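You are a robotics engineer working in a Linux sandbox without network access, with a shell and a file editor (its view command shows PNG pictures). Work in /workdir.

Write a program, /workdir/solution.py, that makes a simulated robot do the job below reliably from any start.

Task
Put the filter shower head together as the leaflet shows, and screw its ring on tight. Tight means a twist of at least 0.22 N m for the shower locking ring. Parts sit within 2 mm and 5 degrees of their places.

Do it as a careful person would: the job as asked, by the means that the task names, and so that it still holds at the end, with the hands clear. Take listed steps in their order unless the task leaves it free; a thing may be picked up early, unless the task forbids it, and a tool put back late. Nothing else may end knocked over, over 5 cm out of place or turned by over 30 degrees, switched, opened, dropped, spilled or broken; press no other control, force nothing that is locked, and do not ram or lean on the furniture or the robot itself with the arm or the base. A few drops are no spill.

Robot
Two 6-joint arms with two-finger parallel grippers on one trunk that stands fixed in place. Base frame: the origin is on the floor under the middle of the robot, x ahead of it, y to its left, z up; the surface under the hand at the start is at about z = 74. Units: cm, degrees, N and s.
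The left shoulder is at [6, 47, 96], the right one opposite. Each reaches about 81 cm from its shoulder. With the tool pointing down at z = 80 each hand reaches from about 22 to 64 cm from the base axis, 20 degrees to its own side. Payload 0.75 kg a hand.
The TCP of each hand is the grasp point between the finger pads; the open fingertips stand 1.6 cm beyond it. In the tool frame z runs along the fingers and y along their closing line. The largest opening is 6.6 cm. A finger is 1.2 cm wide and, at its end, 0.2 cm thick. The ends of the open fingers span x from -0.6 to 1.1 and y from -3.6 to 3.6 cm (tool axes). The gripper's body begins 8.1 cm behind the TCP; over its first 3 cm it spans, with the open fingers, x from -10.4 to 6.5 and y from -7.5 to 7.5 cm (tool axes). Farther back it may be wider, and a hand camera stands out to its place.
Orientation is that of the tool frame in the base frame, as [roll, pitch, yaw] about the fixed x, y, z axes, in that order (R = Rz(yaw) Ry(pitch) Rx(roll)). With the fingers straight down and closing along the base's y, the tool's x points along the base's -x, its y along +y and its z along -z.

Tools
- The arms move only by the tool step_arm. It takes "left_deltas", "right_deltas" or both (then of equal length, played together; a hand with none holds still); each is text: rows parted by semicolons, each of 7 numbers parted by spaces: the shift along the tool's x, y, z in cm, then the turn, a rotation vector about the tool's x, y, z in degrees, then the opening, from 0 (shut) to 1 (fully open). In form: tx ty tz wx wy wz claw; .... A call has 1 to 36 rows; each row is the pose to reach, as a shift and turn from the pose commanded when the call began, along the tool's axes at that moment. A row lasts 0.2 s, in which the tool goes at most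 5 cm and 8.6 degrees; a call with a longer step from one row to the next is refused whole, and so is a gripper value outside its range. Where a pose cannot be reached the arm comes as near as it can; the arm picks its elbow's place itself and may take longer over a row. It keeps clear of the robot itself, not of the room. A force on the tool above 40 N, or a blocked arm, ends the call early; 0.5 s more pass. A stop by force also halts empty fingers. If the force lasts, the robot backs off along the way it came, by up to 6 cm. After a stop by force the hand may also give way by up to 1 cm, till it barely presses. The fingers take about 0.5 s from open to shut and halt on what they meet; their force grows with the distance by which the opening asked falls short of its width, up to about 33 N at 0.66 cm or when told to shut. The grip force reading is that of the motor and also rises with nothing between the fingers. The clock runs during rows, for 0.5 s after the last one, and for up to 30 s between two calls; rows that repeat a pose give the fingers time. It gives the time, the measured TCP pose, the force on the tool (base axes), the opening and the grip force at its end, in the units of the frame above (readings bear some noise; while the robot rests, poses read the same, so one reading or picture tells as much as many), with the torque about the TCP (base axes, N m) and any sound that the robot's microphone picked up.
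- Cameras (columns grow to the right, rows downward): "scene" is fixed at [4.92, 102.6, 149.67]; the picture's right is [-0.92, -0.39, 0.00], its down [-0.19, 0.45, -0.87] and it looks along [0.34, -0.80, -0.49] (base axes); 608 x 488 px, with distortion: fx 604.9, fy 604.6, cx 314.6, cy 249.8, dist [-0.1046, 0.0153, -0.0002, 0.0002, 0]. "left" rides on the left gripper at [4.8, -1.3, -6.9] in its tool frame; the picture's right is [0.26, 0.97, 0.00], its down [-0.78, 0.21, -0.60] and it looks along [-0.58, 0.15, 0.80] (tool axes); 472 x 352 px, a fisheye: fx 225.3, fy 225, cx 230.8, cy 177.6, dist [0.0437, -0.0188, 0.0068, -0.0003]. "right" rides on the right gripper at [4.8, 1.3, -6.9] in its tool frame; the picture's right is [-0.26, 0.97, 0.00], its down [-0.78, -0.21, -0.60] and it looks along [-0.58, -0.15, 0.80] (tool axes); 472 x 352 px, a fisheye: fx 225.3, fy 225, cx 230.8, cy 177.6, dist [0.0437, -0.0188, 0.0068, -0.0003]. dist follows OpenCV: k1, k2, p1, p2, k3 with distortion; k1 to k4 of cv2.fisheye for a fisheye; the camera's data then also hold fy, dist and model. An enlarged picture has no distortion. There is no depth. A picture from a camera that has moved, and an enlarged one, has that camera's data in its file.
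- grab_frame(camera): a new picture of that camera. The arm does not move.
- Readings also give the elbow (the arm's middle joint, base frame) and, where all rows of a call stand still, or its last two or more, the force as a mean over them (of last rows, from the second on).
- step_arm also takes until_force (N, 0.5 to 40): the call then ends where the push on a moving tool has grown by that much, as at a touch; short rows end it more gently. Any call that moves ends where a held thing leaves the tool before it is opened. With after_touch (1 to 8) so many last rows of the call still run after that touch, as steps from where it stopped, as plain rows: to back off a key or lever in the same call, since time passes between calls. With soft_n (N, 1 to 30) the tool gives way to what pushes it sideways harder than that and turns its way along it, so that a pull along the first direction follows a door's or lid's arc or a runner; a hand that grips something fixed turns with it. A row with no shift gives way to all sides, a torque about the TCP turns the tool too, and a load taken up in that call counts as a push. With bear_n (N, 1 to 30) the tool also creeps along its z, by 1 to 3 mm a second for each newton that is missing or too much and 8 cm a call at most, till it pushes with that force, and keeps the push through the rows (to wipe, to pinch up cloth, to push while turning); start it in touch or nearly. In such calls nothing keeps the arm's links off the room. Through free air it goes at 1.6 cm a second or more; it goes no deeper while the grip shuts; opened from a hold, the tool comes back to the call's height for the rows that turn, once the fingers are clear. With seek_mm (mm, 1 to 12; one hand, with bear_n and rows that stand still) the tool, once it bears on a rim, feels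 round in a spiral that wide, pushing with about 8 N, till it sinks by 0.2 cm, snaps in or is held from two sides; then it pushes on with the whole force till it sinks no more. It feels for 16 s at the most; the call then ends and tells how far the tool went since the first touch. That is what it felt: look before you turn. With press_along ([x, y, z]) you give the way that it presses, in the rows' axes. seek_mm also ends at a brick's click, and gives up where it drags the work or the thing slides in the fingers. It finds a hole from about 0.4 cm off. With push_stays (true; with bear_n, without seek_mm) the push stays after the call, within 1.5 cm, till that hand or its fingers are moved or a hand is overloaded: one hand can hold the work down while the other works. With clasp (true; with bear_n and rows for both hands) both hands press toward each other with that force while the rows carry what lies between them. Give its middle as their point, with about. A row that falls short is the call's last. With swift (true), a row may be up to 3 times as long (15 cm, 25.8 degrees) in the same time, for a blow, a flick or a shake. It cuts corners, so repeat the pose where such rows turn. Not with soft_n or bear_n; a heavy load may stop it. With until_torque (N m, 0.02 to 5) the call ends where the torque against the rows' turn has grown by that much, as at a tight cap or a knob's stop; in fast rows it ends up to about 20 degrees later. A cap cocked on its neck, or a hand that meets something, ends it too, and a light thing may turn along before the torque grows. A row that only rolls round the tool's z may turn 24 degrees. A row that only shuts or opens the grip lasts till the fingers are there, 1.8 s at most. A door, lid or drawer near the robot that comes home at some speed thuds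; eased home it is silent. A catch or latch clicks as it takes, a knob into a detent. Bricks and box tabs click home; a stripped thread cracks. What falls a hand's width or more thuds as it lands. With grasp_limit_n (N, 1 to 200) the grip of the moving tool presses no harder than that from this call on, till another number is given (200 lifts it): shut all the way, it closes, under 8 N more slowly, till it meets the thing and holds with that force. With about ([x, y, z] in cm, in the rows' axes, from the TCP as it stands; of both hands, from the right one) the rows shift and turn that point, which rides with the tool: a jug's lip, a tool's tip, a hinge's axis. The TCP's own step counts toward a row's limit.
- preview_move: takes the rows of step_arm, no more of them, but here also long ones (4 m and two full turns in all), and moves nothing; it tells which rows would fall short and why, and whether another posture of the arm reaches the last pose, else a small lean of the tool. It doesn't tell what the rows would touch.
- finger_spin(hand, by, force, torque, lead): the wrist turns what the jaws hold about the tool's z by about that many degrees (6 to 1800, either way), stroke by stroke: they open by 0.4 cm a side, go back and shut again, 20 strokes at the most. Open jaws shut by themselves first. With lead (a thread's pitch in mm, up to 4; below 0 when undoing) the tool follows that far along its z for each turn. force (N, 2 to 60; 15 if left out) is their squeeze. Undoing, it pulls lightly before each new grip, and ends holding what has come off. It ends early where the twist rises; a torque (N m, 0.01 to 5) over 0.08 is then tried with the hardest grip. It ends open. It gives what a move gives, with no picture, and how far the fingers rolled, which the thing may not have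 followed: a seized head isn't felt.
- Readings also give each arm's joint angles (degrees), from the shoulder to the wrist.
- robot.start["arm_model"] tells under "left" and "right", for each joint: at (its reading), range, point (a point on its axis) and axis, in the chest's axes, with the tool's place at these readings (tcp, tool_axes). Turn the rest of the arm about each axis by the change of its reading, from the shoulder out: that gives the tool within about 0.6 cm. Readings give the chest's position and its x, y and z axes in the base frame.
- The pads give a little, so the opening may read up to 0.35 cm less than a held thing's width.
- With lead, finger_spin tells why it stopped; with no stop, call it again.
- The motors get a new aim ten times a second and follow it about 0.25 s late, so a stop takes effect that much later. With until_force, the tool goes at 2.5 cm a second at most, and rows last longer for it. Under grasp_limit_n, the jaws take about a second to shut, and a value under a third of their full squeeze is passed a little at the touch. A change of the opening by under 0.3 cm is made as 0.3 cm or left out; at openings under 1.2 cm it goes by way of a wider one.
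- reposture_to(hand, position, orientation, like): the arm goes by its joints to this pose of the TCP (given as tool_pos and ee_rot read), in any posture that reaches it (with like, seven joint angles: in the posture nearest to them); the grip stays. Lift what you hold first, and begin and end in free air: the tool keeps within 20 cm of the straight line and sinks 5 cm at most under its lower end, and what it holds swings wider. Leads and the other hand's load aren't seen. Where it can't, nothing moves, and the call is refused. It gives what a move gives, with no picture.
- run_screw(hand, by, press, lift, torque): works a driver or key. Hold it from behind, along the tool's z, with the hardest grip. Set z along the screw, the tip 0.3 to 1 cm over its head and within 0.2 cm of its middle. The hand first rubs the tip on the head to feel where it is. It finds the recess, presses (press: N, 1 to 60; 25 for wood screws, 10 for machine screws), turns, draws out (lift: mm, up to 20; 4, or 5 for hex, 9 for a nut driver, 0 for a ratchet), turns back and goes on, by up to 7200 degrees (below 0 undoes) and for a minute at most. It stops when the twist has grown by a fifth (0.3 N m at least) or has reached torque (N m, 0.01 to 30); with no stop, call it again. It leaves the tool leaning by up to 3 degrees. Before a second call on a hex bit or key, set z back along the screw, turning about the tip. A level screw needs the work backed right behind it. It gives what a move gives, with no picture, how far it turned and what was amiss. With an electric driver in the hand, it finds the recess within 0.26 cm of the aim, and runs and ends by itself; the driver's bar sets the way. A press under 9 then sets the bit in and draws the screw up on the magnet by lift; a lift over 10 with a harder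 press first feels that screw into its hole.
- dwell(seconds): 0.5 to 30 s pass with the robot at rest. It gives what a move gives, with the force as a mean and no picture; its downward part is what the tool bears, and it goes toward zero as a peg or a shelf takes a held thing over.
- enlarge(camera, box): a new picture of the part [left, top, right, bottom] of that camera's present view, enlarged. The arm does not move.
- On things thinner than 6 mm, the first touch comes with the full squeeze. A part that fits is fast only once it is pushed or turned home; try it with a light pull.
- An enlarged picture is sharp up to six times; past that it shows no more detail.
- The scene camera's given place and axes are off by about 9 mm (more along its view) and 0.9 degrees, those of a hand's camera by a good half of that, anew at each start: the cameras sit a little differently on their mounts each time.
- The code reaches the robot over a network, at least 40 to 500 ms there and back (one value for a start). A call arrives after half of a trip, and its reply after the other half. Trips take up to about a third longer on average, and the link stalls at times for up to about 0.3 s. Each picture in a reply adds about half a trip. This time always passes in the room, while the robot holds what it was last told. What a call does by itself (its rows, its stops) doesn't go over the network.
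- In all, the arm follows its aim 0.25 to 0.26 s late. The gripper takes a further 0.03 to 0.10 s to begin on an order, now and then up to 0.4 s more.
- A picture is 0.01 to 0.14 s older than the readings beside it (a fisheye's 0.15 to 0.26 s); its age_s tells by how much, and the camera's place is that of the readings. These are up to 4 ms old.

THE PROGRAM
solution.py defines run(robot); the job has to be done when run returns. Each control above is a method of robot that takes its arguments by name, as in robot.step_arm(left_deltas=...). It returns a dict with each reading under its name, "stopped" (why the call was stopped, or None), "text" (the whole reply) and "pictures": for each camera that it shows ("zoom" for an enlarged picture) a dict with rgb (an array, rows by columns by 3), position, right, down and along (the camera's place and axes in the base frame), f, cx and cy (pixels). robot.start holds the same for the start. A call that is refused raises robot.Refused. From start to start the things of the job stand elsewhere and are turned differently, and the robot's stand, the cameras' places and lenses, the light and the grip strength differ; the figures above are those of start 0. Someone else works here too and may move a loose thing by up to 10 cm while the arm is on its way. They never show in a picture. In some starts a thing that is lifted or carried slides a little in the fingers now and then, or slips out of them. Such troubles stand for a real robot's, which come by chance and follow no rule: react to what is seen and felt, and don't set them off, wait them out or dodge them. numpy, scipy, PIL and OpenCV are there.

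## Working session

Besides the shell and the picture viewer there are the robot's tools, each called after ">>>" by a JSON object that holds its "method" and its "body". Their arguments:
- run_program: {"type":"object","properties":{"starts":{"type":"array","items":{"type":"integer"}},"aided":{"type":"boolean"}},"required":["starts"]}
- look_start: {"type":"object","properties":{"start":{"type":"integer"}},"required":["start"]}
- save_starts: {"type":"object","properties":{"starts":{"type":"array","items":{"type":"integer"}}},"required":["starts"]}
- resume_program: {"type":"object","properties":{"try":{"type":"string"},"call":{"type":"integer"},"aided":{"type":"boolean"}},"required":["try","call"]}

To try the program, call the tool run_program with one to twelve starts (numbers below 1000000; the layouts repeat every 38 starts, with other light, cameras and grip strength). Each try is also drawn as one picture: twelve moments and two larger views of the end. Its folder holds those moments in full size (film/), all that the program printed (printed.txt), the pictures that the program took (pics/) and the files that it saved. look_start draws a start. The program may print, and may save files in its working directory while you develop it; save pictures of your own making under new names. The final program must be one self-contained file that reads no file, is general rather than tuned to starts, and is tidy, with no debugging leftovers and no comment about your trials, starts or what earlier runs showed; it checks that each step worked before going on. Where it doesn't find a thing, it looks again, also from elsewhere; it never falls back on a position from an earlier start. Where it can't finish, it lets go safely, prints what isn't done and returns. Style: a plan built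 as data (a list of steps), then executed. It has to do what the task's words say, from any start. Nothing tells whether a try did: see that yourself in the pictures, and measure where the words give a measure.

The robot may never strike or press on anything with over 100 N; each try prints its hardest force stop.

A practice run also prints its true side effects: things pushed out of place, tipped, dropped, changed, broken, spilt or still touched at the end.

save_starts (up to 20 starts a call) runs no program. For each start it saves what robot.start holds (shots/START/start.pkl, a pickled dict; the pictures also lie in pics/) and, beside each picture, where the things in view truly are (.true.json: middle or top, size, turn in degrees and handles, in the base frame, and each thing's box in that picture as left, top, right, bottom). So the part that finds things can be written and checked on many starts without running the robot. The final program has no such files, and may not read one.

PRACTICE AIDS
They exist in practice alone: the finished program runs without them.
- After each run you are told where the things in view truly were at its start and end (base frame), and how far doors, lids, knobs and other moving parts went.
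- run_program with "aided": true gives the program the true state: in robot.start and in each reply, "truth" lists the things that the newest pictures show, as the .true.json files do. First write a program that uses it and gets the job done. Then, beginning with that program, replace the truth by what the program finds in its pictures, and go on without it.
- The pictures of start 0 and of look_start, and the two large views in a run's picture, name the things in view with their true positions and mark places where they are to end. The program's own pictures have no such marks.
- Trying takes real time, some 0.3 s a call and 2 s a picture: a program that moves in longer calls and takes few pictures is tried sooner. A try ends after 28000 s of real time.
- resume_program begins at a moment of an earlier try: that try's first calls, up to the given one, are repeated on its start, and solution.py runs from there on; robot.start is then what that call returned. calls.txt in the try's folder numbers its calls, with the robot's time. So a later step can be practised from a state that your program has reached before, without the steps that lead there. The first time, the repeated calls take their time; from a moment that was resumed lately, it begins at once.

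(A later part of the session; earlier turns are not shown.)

```bash
cd /workdir && cat src/c_vision.py
```

```text
# ------------------------------------------------------------------ seeing

@dataclass
class Shape:
    """A round thing; z runs along its axis, from its main top face."""
    circles: list           # sharp edges: (radius, z)
    solids: list            # what blocks the view: (inner radius, outer radius, lowest z, highest z)

    @property
    def radius(self):
        return max(solid[1] for solid in self.solids)

    @property
    def foot(self):
        return min(solid[2] for solid in self.solids)

    @property
    def top(self):
        return max(solid[3] for solid in self.solids)


SHAPES = {
    "strainer": Shape([(2.07, -0.04), (2.07, -0.42), (1.8, 0), (0.5, 1.3), (0.38, 1.44)],
                      [(0, 2.07, -0.42, -0.04), (0, 0.5, 0, 1.3), (0, 0.38, 0, 1.44)]),
    "filter": Shape([(2.1, -0.04), (2.1, -2.18), (0.7, 0.81), (0.615, 0.95), (0.7, 0)],
                    [(0, 2.1, -2.18, -0.04), (0, 0.7, 0, 0.81), (0, 0.615, 0, 0.95), (0, 2, -2.22, -2)]),
    "seal": Shape([(2.53, -0.02), (2.53, -0.21), (1.83, -0.08), (1.855, -0.77)],
                  [(1.83, 2.53, -0.21, -0.08), (1.93, 2.53, -0.1, -0.02), (1.855, 2.14, -0.77, -0.21),
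                   (1.95, 2.1, -0.8, 0)]),
    "plate": Shape([(2.555, -0.15), (2.54, -0.29), (0.705, 0.925), (0.547, 1.1), (0.706, 0)],
                   [(0, 2.54, -0.29, -0.15), (0, 2.3, -0.2, 0), (0, 0.705, 0, 0.925), (0, 0.547, 0, 1.1),
                    (0, 1.7, -0.7, -0.2)]),
    "ring": Shape([(2.89, 0), (2.165, 0), (2.12, -0.29), (2.93, -1.91)],
                  [(2.165, 2.89, -0.2, 0), (2.12, 2.89, -0.29, -0.06), (2.6, 2.93, -1.91, -0.3),
                   (2.65, 2.85, -1.96, 0)]),
    "body": Shape([(2.15, -0.1), (2.25, 0), (2.46, 0), (2.55, -0.12), (2.81, -1.2), (2.9, -1.36)],
                  [(2.15, 2.55, -1.2, -0.12), (2.25, 2.46, -0.12, 0), (2.15, 2.89, -4.6, -1.36)]),
}
HANDLE_END, HANDLE_AXIS = 18.0, -2.3
TABLE, BOARD_TOP = 74.0, 75.2
PLATFORM_EDGE, PLATFORM_TOP = 18.3, 83.0
BOARD_HALF = np.array([14.0, 22.0])
CELL = 0.25
GROUND = np.dstack(np.meshgrid(np.arange(6, 80, CELL), np.arange(-50, 50, CELL), indexing="ij"))


def finger_corners(opening, side, back=-1.0):
    """A finger as a wedge in the tool frame: four corners at its tip, four farther back."""
    tip = np.array([[0.87, 0.0, 1.6], [-0.13, 0.0, 1.6], [0.87, 0.17, 1.6], [-0.13, 0.17, 1.6]])
    flare = np.array([[0.2, 0.12, -1], [-0.33, 0.08, -1], [0.2, 0.44, -1], [-0.33, 0.44, -1]])
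    return (np.vstack([tip, tip + flare * (1.6 - back)]) + (0, opening / 2, 0)) * (1, side, 1)


def gradients(image):
    return cv2.Sobel(image, -1, 1, 0, scale=1 / 8), cv2.Sobel(image, -1, 0, 1, scale=1 / 8)


def edge_tensor(image):
    """Per pixel: the edge's direction as a doubled angle (two values), and its energy."""
    gx, gy = gradients(image)
    return np.dstack([(gx * gx - gy * gy).sum(2), 2 * (gx * gy).sum(2), (gx * gx + gy * gy).sum(2)])


def sample(image, pixels):
    grid = pixels.reshape(-1, pixels.shape[-2], 2).astype(np.float32)
    return cv2.remap(image, grid, None, cv2.INTER_LINEAR).reshape(pixels.shape[:-1] + image.shape[2:])


class View:
    """An enlarged picture and the pose of its camera."""

    def __init__(self, picture, camera):
        self.rgb, self.camera = picture["rgb"], camera
        self.f, self.middle = picture["f"], np.array([picture["cx"], picture["cy"]]) - 0.5
        lab = cv2.cvtColor(self.rgb.astype(np.float32) / 255, cv2.COLOR_RGB2Lab)
        self.lab = cv2.GaussianBlur(lab, (0, 0), 0.8)
        self.tint = self.lab[..., 1:] / (self.lab[..., :1] + 16)
        self.tensor = edge_tensor(self.lab * np.float32([1, 1.5, 1.5]))
        self.free = np.zeros(self.rgb.shape[:2], np.uint8)
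        self.free[3:-3, 3:-3] = 1
        self.cover = []

    @property
    def eye(self):
        return self.camera[:3, 3]

    def pixels(self, points):
        v = (points - self.eye) @ self.camera[:3, :3]
        return self.f * v[..., :2] / np.maximum(v[..., 2:], 0.1) + self.middle

    def from_above(self, image, height):
        """A picture's values over GROUND."""
        return sample(image, self.pixels(np.dstack([GROUND, np.full(GROUND.shape[:2], height)])))

    def mask_fingers(self, tool, opening):
        for side in (-1, 1):
            corners = self.pixels(apply(tool, finger_corners(opening, side, -4)))
            hull = cv2.convexHull(np.round(corners).astype(np.int32))
            cv2.fillConvexPoly(self.free, hull, 0)
            cv2.polylines(self.free, [hull], True, 0, 6)
        return self

    def hidden(self, points, shape, T):
        """Which points the shape at T hides from the camera."""
        local, eye = apply(inv(T), points), apply(inv(T), self.eye)
        slope = (eye - local)[:, :2] / (eye - local)[:, 2:]
        nearest = -(local[:, :2] * slope).sum(1) / (slope * slope).sum(1)
        out = np.zeros(len(points), bool)
        for inner, outer, bottom, top in shape.solids:
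            low, high = np.maximum(bottom - local[:, 2], 0), top - local[:, 2]
            least, first, last = (norm(local[:, :2] + slope * rise[:, None], axis=1)
                                  for rise in (np.clip(nearest, low, high), low, high))
            out |= (high > low + 0.004) & (least < outer - 0.004) & (np.maximum(first, last) > inner + 0.004)
        return out

    def outline(self, shape, T, count=72):
        """Points on the edges that the camera can see, and the edges' directions there."""
        points, along = [], []
        for radius, z in shape.circles:
            a = np.linspace(0, 2 * np.pi, count if radius > 1.2 else count // 2, endpoint=False)
            points.append(np.c_[radius * np.cos(a), radius * np.sin(a), 0 * a + z])
            along.append(np.c_[-np.sin(a), np.cos(a), 0 * a])
        points, along = apply(T, np.vstack(points)), np.vstack(along) @ T[:3, :3].T
        seen = ~np.any([self.hidden(points, *thing) for thing in [(shape, T)] + self.cover], axis=0)
        return points[seen], along[seen]

    def nearest_edges(self, points, along, reach):
        """For each point: its normal in the picture, the way to the best edge, and how good that is."""
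        at = self.pixels(points)
        normal = unit(self.pixels(points + 0.01 * along) - at)[:, ::-1] * (1, -1)
        offsets = np.arange(-reach - 1.0, reach + 2.0)
        line = at[:, None] + normal[:, None] * offsets[:, None]
        tensor = sample(self.tensor, line)
        nx, ny = normal.T[:, :, None]
        energy = np.maximum(tensor[..., 0] * (nx * nx - ny * ny) + tensor[..., 1] * 2 * nx * ny, 0)
        before, here, after = (np.sqrt(energy[:, i:len(offsets) - 2 + i]) for i in range(3))
        way = offsets[1:-1] + 0.5 * (before - after) / np.minimum(before - 2 * here + after, -1e-6)
        way = np.clip(way, -2 * reach, 2 * reach)
        worth = energy[:, 1:-1] / (tensor[:, 1:-1, 2] + 4) * np.exp(-2 * (way / reach) ** 2)
        worth *= (here >= before) & (here > after) & (sample(self.free, line)[:, 1:-1] > 0)
        chosen = np.arange(len(points)), worth.argmax(1)
        return normal, way[chosen], worth[chosen]

    def snap(self, edges, T, reaches, stiffness, firm=0.0):
        """Move T till edges(T) lie on the picture's edges, keeping its axis so firmly; gives it and a score."""
        score, axis = 0.0, T[:3, 2]
        for reach in reaches:
            points, along = edges(T)
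            free = sample(self.free, self.pixels(points)[None])[0] > 0 if len(points) else []
            if np.sum(free) < 20:
                return T, 0.0
            points, along = points[free], along[free]
            normal, way, worth = self.nearest_edges(points, along, reach)
            at, lever = self.pixels(points), np.radians(points - T[:3, 3])
            moves = list(np.eye(3)) + [np.cross(axis, lever) for axis in np.eye(3)]
            A = np.array([((self.pixels(points + 1e-3 * m) - at) * normal).sum(1) / 1e-3 for m in moves])
            lean = np.r_[0, 0, 0, np.degrees(np.cross(T[:3, 2], axis))]
            pull = np.repeat([0, firm], 3)
            step = np.linalg.solve((A * worth) @ A.T + np.diag(stiffness + pull), (A * worth) @ way + pull * lean)
            T = pose(T[:3, 3] + step[:3], twist(step)[:3, :3] @ T[:3, :3])
            score = worth.sum() / max(len(worth), 0.5 * len(free))
        return T, score

    def scan(self, shape, guess, spread, depths, tilts):
        """Poses around the guess, best first, by sliding the outline over the picture's edges."""
        cell, ray, distance = 0.08, unit(guess[:3, 3] - self.eye), norm(guess[:3, 3] - self.eye)
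        plane = stood(pose(guess[:3, 3]), -ray)
        half, whole = int(3.4 / cell), int((3.4 + spread) / cell)
        x, y = np.meshgrid(*[np.arange(-whole, whole + 1) * cell] * 2)
        grid = self.pixels(apply(plane, np.dstack([x, y, 0 * x])))
        soft = cv2.GaussianBlur(self.lab, (0, 0), 0.4 * cell * self.f / distance)
        tensor = edge_tensor(sample(soft, grid) * np.float32([1, 1.5, 1.5]))
        field = tensor[..., :2] / (tensor[..., 2:] + 16) * sample(self.free, grid)[..., None]

        def flat(points):
            way = points - self.eye
            return way @ plane[:3, :2] / (way @ ray)[:, None] * distance / cell

        found = []
        leans = [turn("z", a) @ turn("x", t) @ turn("z", -a) for t in tilts for a in range(0, 360, 45)]
        for T in [guess @ lean for lean in leans] or [guess]:
            points, along = self.outline(shape, T, 120)
            for depth in depths if len(points) else ():
                at = flat(points + depth * ray)
                tx, ty = unit(flat(points + depth * ray + 0.01 * along) - at).T
                column, row = np.clip(np.round(at).astype(int) + half, 0, 2 * half).T
                stencil = np.zeros((2 * half + 1, 2 * half + 1, 2), np.float32)
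                np.add.at(stencil, (row, column), np.c_[ty * ty - tx * tx, -2 * tx * ty])
                _, score, _, peak = cv2.minMaxLoc(cv2.matchTemplate(field, stencil, cv2.TM_CCORR))
                spot = apply(plane, np.r_[np.add(peak, half - whole) * cell, 0])
                place = self.eye + (spot - self.eye) * (1 + depth / distance)
                found.append((score / len(points), pose(place, T[:3, :3])))
        return [T for _, T in sorted(found, key=lambda entry: -entry[0])]

    def locate(self, shape, guess, spread, depths, tilts=(), firm=0.0, possible=lambda T: True):
        """The shape's pose near the guess, and the share of its edges that the picture shows."""
        starts = list(filter(possible, self.scan(shape, guess, spread, depths, ())))[:3]
        if tilts:
            starts += list(filter(possible, self.scan(shape, guess, spread, depths, tilts)))[:5]
        fits = [self.snap(lambda T: self.outline(shape, T), start, (6, 5, 4, 3, 3, 2, 2, 2),
                          np.repeat([5, 0.002], 3), firm) for start in starts]
        return max((fit for fit in fits if possible(fit[0])), default=(guess, 0.0),
                   key=lambda fit: fit[1] - 0.003 * min(angle(fit[0][:3, 2], guess[:3, 2]), 10))

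    def colours_fit(self, name, T):
        """Only the seal is red, and only the filter has a blue knob."""
        a = np.linspace(0, 2 * np.pi, 24)
        face, knob = (np.median(sample(self.tint, self.pixels(apply(T, points))[None])[0], axis=0)
                      for points in (np.c_[r * np.cos(a), r * np.sin(a), 0 * a + z] for r, z in ((2, 0), (0.3, 0.96))))
        red, blue = face[0] > 0.3, knob[1] < -0.25
        return red if name == "seal" else not red and blue == (name == "filter")


def finger_edges(opening):
    """Points on the open fingers' silhouettes (tool frame), their directions and each finger's middle."""
    points, along, middles = [], [], []
    for side in (-1, 1):
        corner = finger_corners(opening, side)
        for a, b, count in ((2, 6, 24), (0, 1, 16), (1, 5, 24)):
            points.append(corner[a] + np.linspace(0.1, 0.9, count)[:, None] * (corner[b] - corner[a]))
            along += [unit(corner[b] - corner[a])] * count
            middles += [corner.mean(0)] * count
    return np.vstack(points), np.array(along), np.array(middles)


def find_fingers(view, opening):
    """The tool's pose in a view whose camera is given in the tool frame, and how well it fits."""
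    points, along, middles = finger_edges(opening)
    at = view.pixels(points)
    out = unit(view.pixels(points + 0.01 * along) - at)[:, ::-1] * (1, -1)
    out *= np.sign(((at - view.pixels(middles)) * out).sum(1))[:, None]
    light = np.log(np.maximum(view.lab[..., 0], 0) + 15)
    across = np.arange(-2, 2.01, 0.1)
    fits = []
    for depth in np.arange(-3.3, 3.4, 0.3):
        shifts = apply(pose(axes=view.camera[:3, :3]), [(x, y, depth) for x in across for y in across])
        at = view.pixels(points + shifts[:, None])
        score = np.minimum(sample(light, at + 4 * out) - sample(light, at - 4 * out), 0.6).mean(1)
        fits.append((pose(shifts[score.argmax()]), score.max()))
    T, score = best(fits)
    for reaches, turning in (((8, 5, 3), 1e5), ((5, 4, 3, 3, 3, 3, 3), 0.05)):
        T, score = view.snap(lambda T: (apply(T, points), along @ T[:3, :3].T), T, reaches, np.repeat([5, turning], 3))
    return T, score


def handle_edges(T, eye):
    """Points on the silhouette of the body's handle, which lies along -x, and their directions."""
    x = np.linspace(4.5, 15, 40)
    radius = np.interp(x, (4, 7, 9.8, 10, 15), (0.9, 1.05, 1.15, 1.28, 1.3))
    axis = apply(T, np.c_[-x, 0 * x, 0 * x + HANDLE_AXIS])
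    aside = radius[:, None] * unit(np.cross(T[:3, 0], axis - eye))
    return np.vstack([axis + aside, axis - aside]), np.tile(T[:3, 0], (2 * len(x), 1))


def find_handle(view, cup):
    """The body's pose with the way that its handle points, and how well that fits."""
    reach = max(2, round(0.4 * view.f / norm(cup[:3, 3] - view.eye)))
    poses = [pose(cup[:3, 3]) @ turn("z", yaw) for yaw in np.arange(0, 360, 0.75)]
    return best((T, view.nearest_edges(*handle_edges(T, view.eye), reach)[2].mean()) for T in poses)


def ring_gap(view, ring):
    """How far the ring's top seems to stand over the spray plate."""
    view.cover = [(SHAPES["ring"], ring)]
    return max(np.arange(0.2, 1.6, 0.04),
               key=lambda gap: view.nearest_edges(*view.outline(SHAPES["plate"], raised(ring, -gap)), 2)[2].mean())


def inside_board(board, points):
    """How far inside the board's edge points lie."""
    local = (np.asarray(points)[..., :2] - board[:2, 3]) @ board[:2, :2]
    return (BOARD_HALF - abs(local)).min(-1)


def board_edges(T, eye):
    """Points on the board's silhouette and their directions."""
    points, along = [], []
    for axis, side in product((0, 1), (-1, 1)):
        edge = np.zeros((60, 3))
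        side_shows = side * apply(inv(T), eye)[axis] > BOARD_HALF[axis]
        edge[:, axis] = side * (BOARD_HALF[axis] - (0 if side_shows else 0.1))
        edge[:, 1 - axis] = np.linspace(-0.95, 0.95, 60) * BOARD_HALF[1 - axis]
        edge[:, 2] = (TABLE - BOARD_TOP) * side_shows
        points.append(apply(T, edge))
        along += [T[:3, 1 - axis]] * 60
    return np.vstack(points), np.array(along)


def find_board(view):
    """The pose of the green board's top, and how well it fits."""
    seen = view.from_above(view.free, BOARD_TOP) > 0
    redness = view.tint[..., 0]
    level = np.percentile(view.from_above(redness, BOARD_TOP)[seen], 8)
    green = np.clip((level + 0.17 - redness) / 0.17, 0, 1) * (view.lab[..., 0] > 15)
    field = np.clip(view.from_above(green, BOARD_TOP) - 0.65, -0.2, 0.2) * seen
    patch = GROUND[:160, :220] - GROUND[80, 110]
    fits = []
    for yaw in range(-15, 16, 3):
        stencil = np.where(inside_board(turn("z", yaw), patch) > 0, 1, 0).astype(np.float32)
        _, score, _, (column, row) = cv2.minMaxLoc(cv2.matchTemplate(field, stencil, cv2.TM_CCORR))
        fits.append((shift(*GROUND[row + 80, column + 110], BOARD_TOP) @ turn("z", yaw), score))
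    sketch = copy(view)
    sketch.tensor = edge_tensor(np.dstack([16 * green] * 3))
    return sketch.snap(lambda T: board_edges(T, view.eye), best(fits)[0],
                       (40, 40, 24, 24, 16, 12, 9, 6, 4, 3, 3, 2), np.full(6, 0.2))


def find_spots(view, board, count=12):
    """Places where something round differs in colour from the board and the table, clearest first."""
    tint, seen = view.from_above(view.tint, BOARD_TOP), view.from_above(view.free, BOARD_TOP) > 0
    inside = inside_board(board, GROUND)
    ahead = abs((GROUND - board[:2, 3]) @ board[:2, 0])
    on, off = seen & (inside > 2), seen & (inside < -2) & (ahead < BOARD_HALF[0])
    if not (on.any() and off.any()):
        return []
    green, wood = np.median(tint[on], axis=0), np.median(tint[off], axis=0)
    share = np.clip((tint - green) @ (wood - green) / norm(wood - green) ** 2, inside < -1.8, inside < 1.0)
    odd = np.minimum(norm(tint - green - share[..., None] * (wood - green), axis=2), 0.12) * seen

    x, y = np.meshgrid(*[np.arange(-5.5, 5.6, CELL)] * 2)
    radius, bearing = np.hypot(x, y), np.degrees(np.arctan2(y, x))

    def sectors(inner, outer):
        kernels = [(radius > inner) & (radius < outer) & ((bearing - start) % 360 < 45) for start in range(0, 360, 45)]
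        return np.sort([cv2.filter2D(odd, -1, np.float32(kernel / kernel.sum())) for kernel in kernels], axis=0)

    score = sectors(1.2, 2.8)[:4].mean(0) - sectors(3.8, 5.5)[2:6].mean(0)
    score *= np.where(ahead < BOARD_HALF[0] + 3.5, 1, 0.4) * (inside > -16) * seen
    score[GROUND[..., 0] < PLATFORM_EDGE - 1] = 0
    spots = []
    while len(spots) < count and score.max() > 0.02:
        spots.append(np.r_[GROUND[np.unravel_index(score.argmax(), score.shape)], BOARD_TOP])
        score[norm(GROUND - spots[-1][:2], axis=2) < 3.8] = 0
    return spots
```

```bash
cd /workdir && cat src/d_plan.py
```

```text
# ---------------------------------------------------------------- planning

LEAFLET_LEAN = np.radians(28)
UPRIGHT_REACH = 56.5
IMPOSSIBLE = 100


@dataclass
class Handling:
    """How a thing is gripped and where it goes; heights are those of its main top face over the rim."""
    tip: tuple              # where the fingertips go, in the thing's frame
    width: float
    approach: float         # opening on the way to it
    squeeze: float
    tilt: float = 0         # how far the hand may lean from its axis when it is put in
    release: float = 0      # height at which it is let go
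    seat: float = 0         # height at which it ends
    pad: float = 0.3        # where on the pads it lies, along the tool's x
    wall: float = 0         # radius of its wall, if it is pinched by that


HANDLING = {
    "strainer": Handling((0, 0, 0.3), 1.0, 2.6, 20, 12, -1.7, -3.58),
    "filter": Handling((0, 0, 0.2), 1.4, 3.0, 20, 32, -1.1, -1.27),
    "seal": Handling((0, 0, -0.5), 0.75, 2.2, 12, 22, 1.1, 0.3, wall=2.1),
    "plate": Handling((0, 0, 0.25), 1.4, 3.0, 20, 32, 1.3, 0.6),
    "ring": Handling((0, 0, -1.3), 5.9, 6.6, 33, 32, 1.25, 1.5, pad=0.15),
    "seated ring": Handling((0, 0, -1.3), 5.9, 6.6, 22, pad=0.15),
    "body": Handling((-5.5, 0, HANDLE_AXIS - 1.5), 2.3, 5.2, 33),
    "handle": Handling((-14.0, 0, HANDLE_AXIS - 1.5), 2.6, 5.6, 33),
}


def hand_balls(tool, opening):
    """The hand as balls: middles in the base frame and radii; the first two are the fingertips."""
    fingers = [(x, side * (opening / 2 + out), z, r)
               for x, out, z, r in ((0.35, -0.1, 1.1, 0.5), (0.3, -0.1, 0.2, 0.9), (0.2, 0.1, -1.2, 1.3),
                                    (0.1, 0.4, -3.2, 1.8), (0, 0.3, -5.8, 2.1)) for side in (-1, 1)]
    rail = [(0, y, -10.4, 2.3) for y in (-5.4, -2.7, 0, 2.7, 5.4)]
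    rest = [(5, 0, -8.3, 2.4), (-4.5, 0, -11, 2.6), (-8, 0, -10.8, 2.7), (0, 0, -15, 3.6), (0, 0, -20, 3.8)]
    balls = np.array(fingers + rail + rest)
    return apply(tool, balls[:, :3]), balls[:, 3]


def posts(name, T):
    """A thing as upright cylinders: x, y, radius, top."""
    shape = SHAPES[name]
    out = [(*T[:2, 3], shape.radius, T[2, 3] + shape.top + shape.radius * norm(T[:2, 2]) / 2)]
    if name == "body":
        out += [(*(T[:2, 3] - x * T[:2, 0]), 1.4, T[2, 3] + HANDLE_AXIS + 1.3)
                for x in np.linspace(3.5, HANDLE_END - 1, 10)]
    return np.array(out)


def room_between(ones, others):
    return (norm(ones[:, None, :2] - others[:, :2], axis=2) - ones[:, None, 2] - others[:, 2]).min()


def gap_beyond(sideways, upward):
    """Distance from a solid that ends at a side and at a top."""
    return np.hypot(np.maximum(sideways, 0), np.maximum(upward, 0)) + np.minimum(np.maximum(sideways, upward), 0)


def excess(value):
    return max(value, 0.0)


def grip_pose(name, T, spin, tilt):
    how = HANDLING[name]
    tip = shift(*how.tip) @ shift(z=0.5 * abs(np.sin(np.radians(tilt))))
    return T @ tip @ turn("z", spin) @ shift(y=how.wall) @ turn("y", -tilt) @ FINGERS_DOWN @ shift(-how.pad, 0, -1.6)


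class World:
    """Where things are believed to be, and the choice of grips and places."""

    def __init__(self, left, right):
        self.left, self.right = left, right
        self.board = None
        self.things = {}
        self.seated = {}
        self.kept_free = None
        self.missed_grips = []

    def body_shape(self, *more):
        """The body with the parts that are seated in it, and with some more."""
        heights = {"body": 0, **self.seated, **{name: HANDLING[name].seat for name in more}}
        layers = [(SHAPES[name], up) for name, up in heights.items()]
        return Shape([(radius, z + up) for shape, up in layers for radius, z in shape.circles],
                     [(*solid[:2], solid[2] + up, solid[3] + up) for shape, up in layers for solid in shape.solids])

    def unseated(self):
        return [name for name in SHAPES if name not in ("body", *self.seated)]

    def ground(self, point):
        return np.interp(inside_board(self.board, point), (-2.5, 0.5), (TABLE, BOARD_TOP))

    def resting(self, name, place):
        return shift(*place[:2], self.ground(place) - SHAPES[name].foot)

    def can_lie(self, name, T):
        """Whether a thing can rest at a pose, neither sunk into anything nor in the air."""
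        if name != "body" and self.in_cup(T):
            return HANDLING[name].seat - 0.9 < T[2, 3] - self.things["body"][2, 3] < 4.5
        return -1.2 < T[2, 3] - self.resting(name, T[:3, 3])[2, 3] < 2.2

    def obstacles(self, *but):
        return np.vstack([posts(name, T) for name, T in self.things.items() if name not in but] + [np.zeros(4)])

    def board_grid(self, step):
        x, y = (np.arange(3 - half, half - 2.9, step) for half in BOARD_HALF)
        return apply(self.board, [(a, b, 0) for a in x for b in y])

    # -- how good a pose of the hand is

    def crowding(self, tool, opening, obstacles):
        """A penalty for a hand that comes near anything."""
        middle, radius = hand_balls(tool, opening)
        z = middle[:, 2]
        sideways = norm(middle[:, None, :2] - obstacles[:, :2], axis=2) - obstacles[:, 2]
        things = gap_beyond(sideways, z[:, None] - obstacles[:, 3]).min(1) - radius
        ground = z - np.where(inside_board(self.board, middle) > -radius, BOARD_TOP, TABLE) - radius
        ground[:4] += (1.2, 1.2, 0.8, 0.8)
        beyond = (middle[:, :2] - self.board[:2, 3]) @ self.board[:2, 0] - BOARD_HALF[0]
        leaflet = (z - TABLE) * np.sin(LEAFLET_LEAN) - (beyond - 1.5) * np.cos(LEAFLET_LEAN) - radius
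        platform = gap_beyond(middle[:, 0] - PLATFORM_EDGE, z - PLATFORM_TOP) - radius
        gaps = things, ground, leaflet + 0.3 * np.maximum(1 - leaflet, 0), 0.6 * platform
        return 10 * sum(excess(1.2 - gap.min()) ** 2 for gap in gaps)

    def effort(self, arm, tool, opening, obstacles):
        """How awkward it is for the arm to come to this pose along the tool's axis."""
        strain = arm.strain(tool) or arm.strain(backed(tool, 8))
        if strain > 0:
            return IMPOSSIBLE + strain
        spin = arm.solve(tool)[5]
        misses = sum(side == arm.side and norm(step_between(tool, T) / (2, 2, 2, 15, 15, 40)) < 1
                     for side, T in self.missed_grips)
        return 3 * misses + abs(spin) / 80 + abs(spin - arm.joints[5]) / 240 + sum(
            self.crowding(backed(tool, by), width, obstacles) / 2 for by, width in ((0, opening), (3.5, FULL_OPENING)))

    def viewpoint(self, arm, point, distance):
        """A pose near the arm's present one from which its camera looks steeply down on a point."""
        outward = np.degrees(np.arctan2(*(point - SHOULDER[arm.side])[1::-1]))
        obstacles, options = self.obstacles(), []
        for tilt, spin in product((0, 12, 24, 36), range(0, 360, 15)):
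            axes = turn("z", outward) @ turn("y", -tilt) @ turn("z", spin) @ FINGERS_DOWN
            tool = backed(pose(point) @ axes, distance)
            slant = angle((tool @ arm.mount)[:3, 3] - point, UP)
            cost = IMPOSSIBLE * arm.strain(tool) + self.crowding(tool, FULL_OPENING, obstacles)
            options.append((cost + excess(slant - 22) / 5 + tilt / 30 + norm(arm.solve(tool) - arm.joints) / 100, tool))
        return cheapest(options)[1]

    # -- the parts

    def set_down(self, arm, name, in_hand, place, obstacles):
        """The cheapest way to bring a held part to a place: its cost and its pose there."""
        options = [place @ turn("z", spin) for spin in range(0, 360, 15)]
        return cheapest((self.effort(arm, T @ inv(in_hand), HANDLING[name].approach, obstacles), T) for T in options)

    def put_in(self, arm, name, in_hand, slack=0):
        """Like set_down, for the part's place in the body."""
        how = HANDLING[name]
        place = raised(self.things["body"], how.release)
        cost, T = self.set_down(arm, name, in_hand, place, self.obstacles(name, "body"))
        return cost + IMPOSSIBLE * (angle(in_hand[:3, 2], -UP) > how.tilt + slack), T

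    def free_places(self, name):
        """Free places on the board from which the right hand can take a part and put it in."""
        obstacles, options, places = self.obstacles(name), [], []
        if self.kept_free is not None:
            obstacles = np.vstack([obstacles, posts("body", self.kept_free)])
        for point in self.board_grid(1.5):
            T = self.resting(name, point)
            room, stretch = room_between(posts(name, T), obstacles), self.right.reach(point) - UPRIGHT_REACH
            if room > 1.8 and stretch < HANDLING[name].tilt / 5:
                edge = excess(5.5 - inside_board(self.board, point))
                options.append((excess(3.5 - room) + edge + excess(stretch) / 3 + self.left.reach(point) / 8, T))
        for _, T in sorted(options, key=lambda option: option[0]):
            if all(apart(T, other) > 4 for other in places):
                places.append(T)
        return places[:8]

    def put_aside(self, arm, name, in_hand, places):
        """Like set_down, for the best of some places."""
        obstacles = self.obstacles(name)
        ways = [self.set_down(arm, name, in_hand, place, obstacles) for place in places]
        return cheapest([(cost + rank / 4, T) for rank, (cost, T) in enumerate(ways)] + [(2 * IMPOSSIBLE, None)])

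    def choose_grip(self, arms, name):
        """The cost, arm, spin and tilt with which to take a part."""
        T = self.things[name]
        obstacles = self.obstacles(name, "body") if self.in_cup(T) else self.obstacles(name)
        places, options = self.free_places(name), []
        for arm, tilt in product(arms, (0, 10, 20, 30, 37, -10, -20)):
            cost, spin = cheapest((self.effort(arm, grip_pose(name, T, spin, tilt), HANDLING[name].approach, obstacles),
                                   spin) for spin in range(0, 360, 15))
            if cost < IMPOSSIBLE:
                in_hand = inv(grip_pose(name, np.eye(4), 0, tilt))
                onward = self.put_in(arm, name, in_hand)[0] if self.kept_free is None else IMPOSSIBLE
                cost += onward if onward < 10 else 10 + self.put_aside(arm, name, in_hand, places)[0]
            options.append((cost + abs(tilt) / 8, arm, spin, tilt))
        return cheapest(options)

    # -- the body

    def choose_hold(self, body):
        """The left hand's grip on the handle, clear of the right hand as that turns over the cup."""
        ring = raised(body, HANDLING["ring"].seat - 0.8)
        turning = [hand_balls(grip_pose("ring", ring, spin, 0), FULL_OPENING) for spin in range(0, 360, 20)]
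        others, sizes = (np.concatenate(column) for column in zip(*turning))
        options = []
        for spin, tilt in product((0, 180), range(-30, 31, 10)):
            tool = grip_pose("handle", body, spin, tilt)
            middle, radius = hand_balls(tool, HANDLING["handle"].width)
            gap = (norm(middle[:, None] - others, axis=2) - sizes - radius[:, None]).min()
            cost = self.effort(self.left, tool, HANDLING["handle"].approach, np.zeros((1, 4)))
            options.append((cost + excess(3.2 - gap) ** 2 + abs(tilt) / 30, self.left, spin, tilt))
        return cheapest(options)

    def lie(self, body, slack=0):
        """How badly the body would lie at a pose for being filled."""
        cup, grip = body[:3, 3], apply(body, HANDLING["handle"].tip)
        stretch = self.right.reach(cup) - UPRIGHT_REACH
        cup_inside, grip_inside = inside_board(self.board, [cup, grip])
        if max(stretch, 3.6 - cup_inside, -grip_inside) > slack:
            return IMPOSSIBLE
        return (excess(stretch + 2) + excess(self.left.reach(cup) - 57) / 3 + excess(self.left.reach(grip) - 52) / 2
                + excess(5.5 - cup_inside) ** 2 / 2 + excess(2.5 - grip_inside))

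    def body_lies_well(self):
        """Whether the body may stay where it is; one that is being filled is judged more mildly."""
        body = self.things["body"]
        slack, cost = (2, 16) if self.seated else (0.8, 8)
        return self.lie(body, slack) < IMPOSSIBLE and self.choose_hold(body)[0] < cost

    def in_cup(self, T):
        return "body" in self.things and apart(T, self.things["body"]) < 2.5

    def check_seat(self, name):
        """Note a part as seated if it has sunk into the bore or lies level on top of it; tells whether it has."""
        how, T, cup = HANDLING[name], self.things[name], self.things["body"]
        height = T[2, 3] - cup[2, 3]
        if how.seat < 0:
            home = apart(T, cup) < 1.5 and height < how.release + 0.6
        else:
            home = apart(T, cup) < 1.2 and height < how.seat + 0.7 and angle(T[:3, 2], UP) < 3.5
        if home:
            del self.things[name]
            self.seated[name] = how.seat
        return home

    def rooms(self, body):
        """How far each loose part is from the body at a pose."""
        outline = posts("body", body)
        return {name: room_between(outline, posts(name, T)) for name, T in self.things.items() if not self.in_cup(T)}

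    def in_the_way(self, body):
        return [name for name, room in self.rooms(body).items() if room < 1.4]

    def choose_carry(self, arms, target):
        """The grip with which to carry the body to a pose."""
        obstacles = self.obstacles("body", *self.in_the_way(target))
        return cheapest((sum(self.effort(arm, grip_pose("body", T, spin, tilt), HANDLING["body"].approach, obstacles)
                             for T in (self.things["body"], target)) + abs(tilt) / 20, arm, spin, tilt)
                        for arm, spin, tilt in product(arms, (0, 180), range(-30, 31, 10)))

    def choose_lie(self):
        """The cost and pose of the best place for the body."""
        body, options = self.things["body"], []
        points = self.board_grid(1.0)
        for point, yaw in product(points[self.right.reach(points) < UPRIGHT_REACH], range(-180, 1, 10)):
            T = self.resting("body", point) @ turn("z", yaw)
            cost = self.lie(T) + apart(T, body) / 20 + angle(T[:3, 0], body[:3, 0]) / 90
            if cost < IMPOSSIBLE:
                options.append((cost + sum(4 if room < 1.4 else excess(3 - room) ** 2
                                           for room in self.rooms(T).values()), T))
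        choice, tried = (IMPOSSIBLE, body), []
        for cost, T in sorted(options, key=lambda option: option[0]):
            if cost > choice[0] - 1 or len(tried) > 60:
                break
            if all(apart(T, other) > 2.5 or angle(T[:3, 0], other[:3, 0]) > 15 for other in tried):
                tried.append(T)
                cost += self.choose_hold(T)[0] + self.choose_carry((self.left, self.right), T)[0]
                choice = cheapest([choice, (cost, T)])
        return choice
```

```bash
cd /workdir && cat src/e_job.py
```

```text
# ----------------------------------------------------------------- the job

TRAVEL_HEIGHT, CARRY_CLEARANCE = 87.0, 5.5
STROKE = 285.0
TIGHT_TWIST, TWIST_MARGIN = 0.22, 0.28
THREAD_GAP, HOME_GAP = 1.03, 0.52
PARKING = (28, 36, 98)
FINGER_CHECKS = ((42, 19, 104), (34, 26, 100), (46, 28, 96))
STATIONS = (((30, 16, 110), (46, 0)), ((30, 14, 104), (23, 2)), ((40, 20, 104), (55, 6)),
            ((26, 24, 104), (33, 14)), ((30, 12, 108), (44, -10)))


def own_side(arm, point):
    """A point that is given for the left arm, mirrored for the right one."""
    return np.array(point) * (1, np.sign(SHOULDER[arm.side][1]), 1)


def station(arm, place, target):
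    """The hand at a place, turned so that its camera overlooks a target on the table."""
    place, target = own_side(arm, place), own_side(arm, (*target, BOARD_TOP))
    return stood(pose(place) @ turn("z", -15 * np.sign(place[1])) @ FINGERS_DOWN, unit(target - place))


@dataclass
class Load:
    arm: Arm
    name: str
    in_hand: np.ndarray
    troubles: int = 0


class Job:
    def __init__(self, robot):
        self.robot = robot
        self.arms = [Arm(robot, side) for side in ("left", "right")]
        self.left, self.right = self.arms
        self.world = World(*self.arms)
        self.stations = list(STATIONS)
        self.load = None
        self.holder = None
        self.tight = False

    # -- moving about

    def other(self, arm):
        return self.left if arm is self.right else self.right

    def fly(self, arm, target, **options):
        """Go to the target over the top of everything."""
        here, way = arm.pose, []
        if apart(here, target) > 3 or norm(step_between(here, target)[3:]) > 20:
            way = [raised(T, TRAVEL_HEIGHT - T[2, 3]) for T in (here, target) if T[2, 3] < TRAVEL_HEIGHT - 0.5]
        arm.move(*way, target, **options)

    def park(self, arm):
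        parked = pose(own_side(arm, PARKING)) @ FINGERS_DOWN
        if arm is not self.holder and apart(arm.pose, parked) > 5:
            self.fly(arm, parked)

    def travel(self, arm, target, **options):
        """Like fly, with the other hand out of the way."""
        self.park(self.other(arm))
        self.fly(arm, target, **options)

    # -- looking

    def measure(self, view, name, guess, spread, depths=(-1, 0, 1)):
        """A thing's pose near a guess, and how well it fits; the part due next, if missing, may lie on the body."""
        world = self.world

        def possible(T):
            return world.can_lie(name, T) and angle(T[:3, 2], view.eye - T[:3, 3]) < 68

        if name == "body":
            shapes = [world.body_shape()]
            shapes += [world.body_shape(part) for part in world.unseated()[:1] if part in self.missing()]
            T, score = best(view.locate(shape, stood(guess), spread, depths, (), 30, possible) for shape in shapes)
            return stood(T), score
        if "body" in world.things:
            view.cover = [(world.body_shape(), world.things["body"])]
        T, score = view.locate(SHAPES[name], stood(guess), spread, depths, (15, 30), 0, possible)
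        unhidden = min(len(view.outline(SHAPES[name], T)[0]) / 90, 1)
        return T, score * unhidden * view.colours_fit(name, T)

    def lose(self, name, why):
        self.world.things.pop(name, None)
        return Trouble(why)

    def inspect(self, arm, name, spread):
        """Measure a thing anew from close by."""
        world, guess = self.world, self.world.things[name]
        T, score = self.measure(arm.view(guess[:3, 3], 3.4 + spread), name, guess, spread)
        if score < 0.35:
            raise self.lose(name, f"the {name} is not where it was")
        world.things[name] = T
        return T

    def inspect_body(self, arm):
        """Look the body over from above, cup and handle."""
        world = self.world
        self.travel(arm, world.viewpoint(arm, apply(world.things["body"], (-4, 0, 0)), 14), opening=FULL_OPENING)
        cup = self.inspect(arm, "body", 3)
        world.things["body"], score = find_handle(arm.view(apply(cup, (-6, 0, HANDLE_AXIS)), 14), cup)
        if score < 0.25:
            raise self.lose("body", "the body's handle does not show")

    def missing(self):
        known = [*self.world.things, *self.world.seated] + ([self.load.name] if self.load else [])
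        return [name for name in SHAPES if name not in known]

    def identify(self, arm, wide, spot):
        """See whether one of the missing things lies where the wide view shows a spot."""
        world, fits = self.world, []

        def above(height):
            return spot + (wide.eye - spot) * (height - spot[2]) / (wide.eye - spot)[2]

        if room_between(np.r_[above(BOARD_TOP + 1.5)[:2], 0][None], world.obstacles()) < 1:
            return
        view = arm.view(above(BOARD_TOP + 1.5), 6)
        for name in self.missing():
            guess = world.resting(name, above(world.ground(spot) - SHAPES[name].foot / 2))
            T, score = self.measure(view, name, guess, 2.5)
            if score > 0.4 and name == "body":
                T, handle = find_handle(wide, T)
                score = (score + 0.15) * (handle > 0.3)
            fits.append((name, T, score))
        name, T, score = best(fits)
        if score > 0.4:
            world.things[name] = T

    def look_in_cup(self, arm, name):
        """Look whether a part lies in or on the cup, and note it as seated if it is home."""
        world, cup = self.world, self.world.things["body"]
        for distance in (7, 10):
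            self.travel(arm, world.viewpoint(arm, cup[:3, 3], distance), rest=3, opening=FULL_OPENING)
            T, score = self.measure(arm.view(cup[:3, 3], 5), name, raised(cup, HANDLING[name].seat), 2, range(-4, 1))
            if score > 0.42:
                world.things[name] = T
                if world.check_seat(name):
                    return

    # -- handling

    def choose(self, choice, arms, name):
        cost, arm, spin, tilt = choice(arms)
        if cost >= IMPOSSIBLE:
            raise self.lose(name, f"no hand can get at the {name}")
        return arm, spin, tilt

    def close_on(self, arm, name, tool):
        how = HANDLING[name]
        arm.move(backed(tool, 2.5), opening=how.approach)
        self.world.missed_grips.append((arm.side, tool))
        if norm(arm.settle(tool, 0.12, pace=0.8)) > 0.6:
            raise Trouble(f"the fingers do not get down around the {name}")
        if not -0.45 < arm.grip(0, grasp_limit_n=how.squeeze) - how.width < 0.35:
            raise Trouble(f"the fingers missed the {name}")
        self.world.missed_grips.pop()

    def take_part(self, name):
        """Pick a part up, unless a close look shows that it is seated after all."""
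        world = self.world
        arm, spin, tilt = self.choose(lambda arms: world.choose_grip(arms, name), self.arms, name)
        self.travel(arm, backed(grip_pose(name, world.things[name], spin, tilt), 8), opening=FULL_OPENING)
        T = self.inspect(arm, name, 3)
        _, spin, tilt = self.choose(lambda arms: world.choose_grip(arms, name), [arm], name)
        self.fly(arm, backed(grip_pose(name, T, spin, tilt), 3.5), rest=3)
        T = self.inspect(arm, name, 1)
        if world.check_seat(name):
            return
        if angle(T[:3, 2], UP) < 5.5 and not world.in_cup(T):
            level = BOARD_TOP - SHAPES[name].foot
            T = arm.calibrate(T, level if inside_board(world.board, T[:3, 3]) > 2 else np.nan)
        self.close_on(arm, name, grip_pose(name, T, spin, tilt))
        self.load = Load(arm, name, inv(arm.pose) @ T)
        del world.things[name]
        arm.move(raised(arm.pose, 2.5), pace=0.6, rest=0, free=False)

    def take_handle(self, grip, choice):
        """Grip the body by its handle; gives the arm."""
        world = self.world
        arm, _, _ = self.choose(choice, self.arms, "body")
        self.inspect_body(arm)
        _, spin, tilt = self.choose(choice, [arm], "body")
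        self.fly(arm, backed(grip_pose(grip, world.things["body"], spin, tilt), 6), rest=3)
        view = arm.view(apply(world.things["body"], HANDLING[grip].tip), 9)
        body, score = view.snap(lambda T: handle_edges(T, view.eye), world.things["body"], (24, 16, 10, 6, 6),
                                np.array([5, 5, 1e6, 1e6, 1e6, 1e6]))
        if score < 0.45:
            raise self.lose("body", "the body is not where it was")
        world.things["body"] = body
        self.close_on(arm, grip, grip_pose(grip, body, spin, tilt))
        return arm

    def see_load(self):
        """Measure how the part sits in the hand; gives the view."""
        load = self.load
        arm, shape = load.arm, SHAPES[load.name]
        expected = arm.pose @ load.in_hand

        def between_pads(T):
            return (abs((T[:3, 3] - expected[:3, 3]) @ arm.pose[:3, :3]) < (1.1, 0.6, 1.1)).all()

        view = arm.view(apply(expected, (0, 0, -1)), 5.4)
        T, score = view.locate(shape, expected, 1.0, (-0.5, 0, 0.5), (10, 20), 0, between_pads)
        if score < 0.42:
            raise Trouble(f"the {load.name} does not show in the hand")
        view.cover.append((shape, T))
        load.in_hand = inv(arm.pose) @ T
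        return view

    def let_go(self, arm):
        """Open the fingers a little, but not so that they wedge in the cup, and rise."""
        if arm.claw == 0:
            arm.grip(min(arm.opening + 1.1, FULL_OPENING))
        if arm.opening < arm.claw * FULL_OPENING - 0.15:
            arm.grip(arm.opening - 0.3)
        if self.load and self.load.arm is arm:
            self.load = None
        if self.holder is arm:
            self.holder = None
        if arm.pose[2, 3] < TRAVEL_HEIGHT - 1:
            arm.move(raised(arm.pose, 3), pace=1.2, rest=0, free=False)
        arm.move(raised(arm.pose, max(TRAVEL_HEIGHT - arm.pose[2, 3], 1)), opening=FULL_OPENING)

    def put_down(self):
        """Set the load down on the board."""
        world, load = self.world, self.load
        arm, name = load.arm, load.name
        if name == "body":
            T = world.kept_free
            self.park(self.other(arm))
            lift = T[2, 3] + CARRY_CLEARANCE - (arm.pose @ load.in_hand)[2, 3]
            arm.move(raised(arm.pose, lift), pace=0.6, free=False)
            arm.move(raised(T, CARRY_CLEARANCE) @ inv(load.in_hand), pace=1.5)
        else:
            cost, T = world.put_aside(arm, name, load.in_hand, world.free_places(name))
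            if cost >= IMPOSSIBLE:
                raise Trouble(f"there is no place to set the {name} down")
            self.travel(arm, raised(T, 2.5) @ inv(load.in_hand), rest=3)
            with suppress(Trouble):
                self.see_load()
            T = pose(T[:3, 3], stood(arm.pose @ load.in_hand)[:3, :3])
        arm.move(T @ inv(load.in_hand), pace=0.5, rest=3, free=False)
        world.things[name] = T
        self.let_go(arm)

    def sight_cup(self, spread):
        """Measure the load and the cup in one picture."""
        cup, score = self.measure(self.see_load(), "body", self.world.things["body"], spread)
        if score < 0.25:
            raise self.lose("body", "the body is not where it was")
        self.world.things["body"] = cup

    def insert(self):
        """Bring the held part to where it can be let go; tells whether that can be done as it is held."""
        world, load = self.world, self.load
        arm, name = load.arm, load.name
        entry = max([0, *world.seated.values()]) - SHAPES[name].foot - HANDLING[name].release
        for clearance, spread in ((4.2, 2.5), (2.8, 0.8), (0.3, 0)):
            cost, T = world.put_in(arm, name, load.in_hand, slack=6)
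            if cost >= IMPOSSIBLE:
                return False
            tool = T @ inv(load.in_hand)
            if spread:
                self.travel(arm, raised(tool, entry + clearance), rest=3)
                self.sight_cup(spread)
        arm.settle(raised(tool, entry + clearance), 0.06, pace=0.8)
        for depth, pace in ((0.9, 0.15), (1.5, 0.2), (entry, 0.3)):
            if 0 < depth <= entry:
                target = raised(tool, entry - depth)
                if arm.move(target, pace=pace, free=False)[2] < -0.5:
                    arm.stir()
                if arm.pose[2, 3] > target[2, 3] + 0.65:
                    raise Trouble(f"the {name} does not go in")
        if name == "ring":
            view, ring = self.see_load(), arm.pose @ load.in_hand
            if angle(ring[:3, 2], UP) > 2.5 or ring_gap(view, stood(ring)) > THREAD_GAP:
                raise Trouble("the ring has caught on the way down")
        return True

    def see_ring(self, guess, spread):
        """Measure the ring on the cup with the right camera; gives its pose and its height over the plate."""
        view = self.right.view(guess[:3, 3], 3.4 + spread)
        ring, score = view.locate(SHAPES["ring"], stood(guess), spread, (-1, 0, 1), (), 30)
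        if score < 0.42:
            del self.world.seated["ring"]
            raise self.lose("body", "the ring does not show on the body")
        gap = ring_gap(view, stood(ring))
        self.world.seated["ring"] = HANDLING["plate"].seat + gap
        return stood(ring), gap

    def grip_ring(self, ring):
        """Close the right hand on the ring, with its wrist wound back; gives the ring's pose."""
        arm = self.right
        _, spin = cheapest((abs(arm.solve(grip_pose("ring", ring, spin, 0))[5] + STROKE / 2), spin)
                           for spin in range(0, 360, 5))
        self.fly(arm, backed(grip_pose("ring", ring, spin, 0), 4), rest=3, opening=FULL_OPENING)
        ring = pose(self.see_ring(ring, 2)[0][:3, 3], ring[:3, :3])
        self.close_on(arm, "seated ring", grip_pose("ring", ring, spin, 0))
        return ring

    def tighten(self):
        """Wind the wrist up degree by degree; tells whether the ring comes to bear the twist."""
        arm = self.right
        arm.grip(0, grasp_limit_n=33)
        for _ in range(15):
            arm.roll(1, 2)
            if arm.torque[2] > TIGHT_TWIST + TWIST_MARGIN:
                return True
        return False

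    # -- the steps; each does nothing if it is done already

    def find_board(self):
        """Calibrate both cameras on the fingers, and both arms on the board."""
        if self.world.board is not None:
            return
        seen = []
        for arm in sorted(self.arms, key=lambda arm: abs(arm.pose[1, 3])):
            for place in FINGER_CHECKS:
                self.fly(arm, pose(own_side(arm, place)) @ FINGERS_DOWN, opening=FULL_OPENING)
                if arm.calibrate_camera():
                    break
            else:
                raise Trouble(f"the {arm.side} camera does not show the fingers clearly")
        for arm in self.arms:
            for place, target in STATIONS:
                self.fly(arm, station(arm, place, target))
                board, score = find_board(arm.wide_view())
                if score > 0.65:
                    break
            else:
                raise Trouble("the work board is not in sight")
            seen.append(arm.calibrate(board, BOARD_TOP))
        middle = np.mean(seen, axis=0)[:2, 3]
        seen = [arm.calibrate(board, BOARD_TOP, middle) for arm, board in zip(self.arms, seen)]
        ahead = np.mean(seen, axis=0)[:2, 0]
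        self.world.board = shift(*middle, BOARD_TOP) @ turn("z", np.degrees(np.arctan2(ahead[1], ahead[0])))

    def find_things(self):
        """Look for whatever is missing from one place after another; failing that, all is sought anew."""
        free = [arm for arm in self.arms[::-1] if not (self.load and self.load.arm is arm)]
        for (place, target), arm in product(self.stations, free):
            if not self.missing():
                return
            if self.load:
                self.park(self.load.arm)
            self.fly(arm, station(arm, place, target))
            wide = arm.wide_view()
            for spot in find_spots(wide, self.world.board):
                if self.missing():
                    self.identify(arm, wide, spot)
        if "body" in self.world.things and len(self.missing()) == 1 and not self.load:
            self.look_in_cup(self.right, self.missing()[0])
        missing = self.missing()
        if missing:
            self.stations.append(self.stations.pop(0))
            self.world.things.clear()
            raise Trouble("not found: " + ", ".join(missing))

    def lay_body(self):
        """Lay the body where the right hand can turn the ring while the left one holds the handle."""
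        world = self.world
        if self.load and self.load.name == "body":
            self.put_down()
        if self.tight or world.body_lies_well():
            world.kept_free = None
            return
        if self.load:
            self.put_down()
        cost, target = world.choose_lie()
        if cost >= IMPOSSIBLE:
            raise Trouble("the body cannot be brought within reach of both hands")
        world.kept_free = target
        for name in world.in_the_way(target):
            self.take_part(name)
            self.put_down()
        arm = self.take_handle("body", lambda arms: world.choose_carry(arms, target))
        self.load = Load(arm, "body", inv(arm.pose) @ world.things["body"])
        self.put_down()
        world.kept_free = None
        self.inspect_body(arm)
        if not world.body_lies_well():
            raise Trouble("the body did not come to lie where it should")

    def fit(self, name):
        """Put a part into the cup, by way of another grip if need be."""
        grips = 0
        while name not in self.world.seated:
            load = self.load
            if not load:
                grips += 1
                if grips > 3:
                    raise Trouble(f"no grip on the {name} lets it be put in")
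                self.take_part(name)
            elif load.name == name and load.troubles < 4 and self.insert():
                self.let_go(load.arm)
                self.look_in_cup(load.arm, name)
                if name not in self.world.seated:
                    raise Trouble(f"the {name} is not seated")
            else:
                self.put_down()

    def screw_ring(self):
        """Hold the handle with the left hand and turn the ring with the right one till it is tight."""
        world, arm = self.world, self.right
        if self.tight:
            return
        self.holder = self.take_handle("handle", lambda arms: world.choose_hold(world.things["body"]))
        ring = raised(world.things["body"], world.seated["ring"])
        for _ in range(8):
            ring = self.grip_ring(ring)
            arm.move(raised(arm.pose, -0.4), free=False)
            if arm.roll(STROKE, 35, until_torque=0.3) or arm.torque[2] > 0.4:
                if self.see_ring(ring, 1)[1] > HOME_GAP:
                    arm.roll(-60, 8)
                elif self.tighten():
                    self.tight = True
                    return
            self.let_go(arm)
        raise Trouble("the ring does not come tight")

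    def clear_hands(self):
        for arm in self.arms[::-1]:
            if arm.pose[2, 3] < TRAVEL_HEIGHT + 2:
                self.let_go(arm)
        for arm in self.arms[::-1]:
            self.park(arm)

    # -- after trouble

    def recover(self):
        """Bring both hands up, and forget a load that has left the fingers."""
        for arm in self.arms[::-1]:
            if self.load and self.load.arm is arm:
                if abs(arm.grip(0) - HANDLING[self.load.name].width) < 0.5:
                    self.load.troubles += 1
                    arm.move(raised(arm.pose, excess(TRAVEL_HEIGHT + 1 - arm.pose[2, 3])), pace=1.5)
                    continue
                self.world.things.pop(self.load.name, None)
            elif arm.pose[2, 3] > TRAVEL_HEIGHT + 2:
                continue
            self.let_go(arm)

    def give_up(self):
        """Set down what is held and take the hands clear, as far as that can be done."""
        for action in (self.recover, lambda: self.load and self.put_down(), self.clear_hands):
            with suppress(Trouble, self.robot.Refused):
                action()

    def left_undone(self):
        loose = [f"the {name} is not in place" for name in self.world.unseated()]
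        return loose + ["the hands may not be clear" if self.tight else "the ring is not tight"]


# ---------------------------------------------------------------- the plan

PLAN = [
    ("find the work board", Job.find_board),
    ("find the body and the parts", Job.find_things),
    ("lay the body within reach", Job.lay_body),
    ("put the strainer in", Job.fit, "strainer"),
    ("put the filter in", Job.fit, "filter"),
    ("put the seal in", Job.fit, "seal"),
    ("put the spray plate on", Job.fit, "plate"),
    ("put the locking ring on", Job.fit, "ring"),
    ("screw the ring tight", Job.screw_ring),
    ("take the hands clear", Job.clear_hands),
]
TRIES = 8


def run(robot):
    job = Job(robot)
    failures = [0] * len(PLAN)
    while max(failures) < TRIES:
        index = 0
        try:
            if any(failures):
                job.recover()
            for index, (_, action, *arguments) in enumerate(PLAN):
                action(job, *arguments)
            return
        except (Trouble, robot.Refused) as trouble:
            failures[index] += 1
            print(f"Could not {PLAN[index][0]}: {trouble}")
    job.give_up()
    print("Not done:", "; ".join(job.left_undone()))
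```

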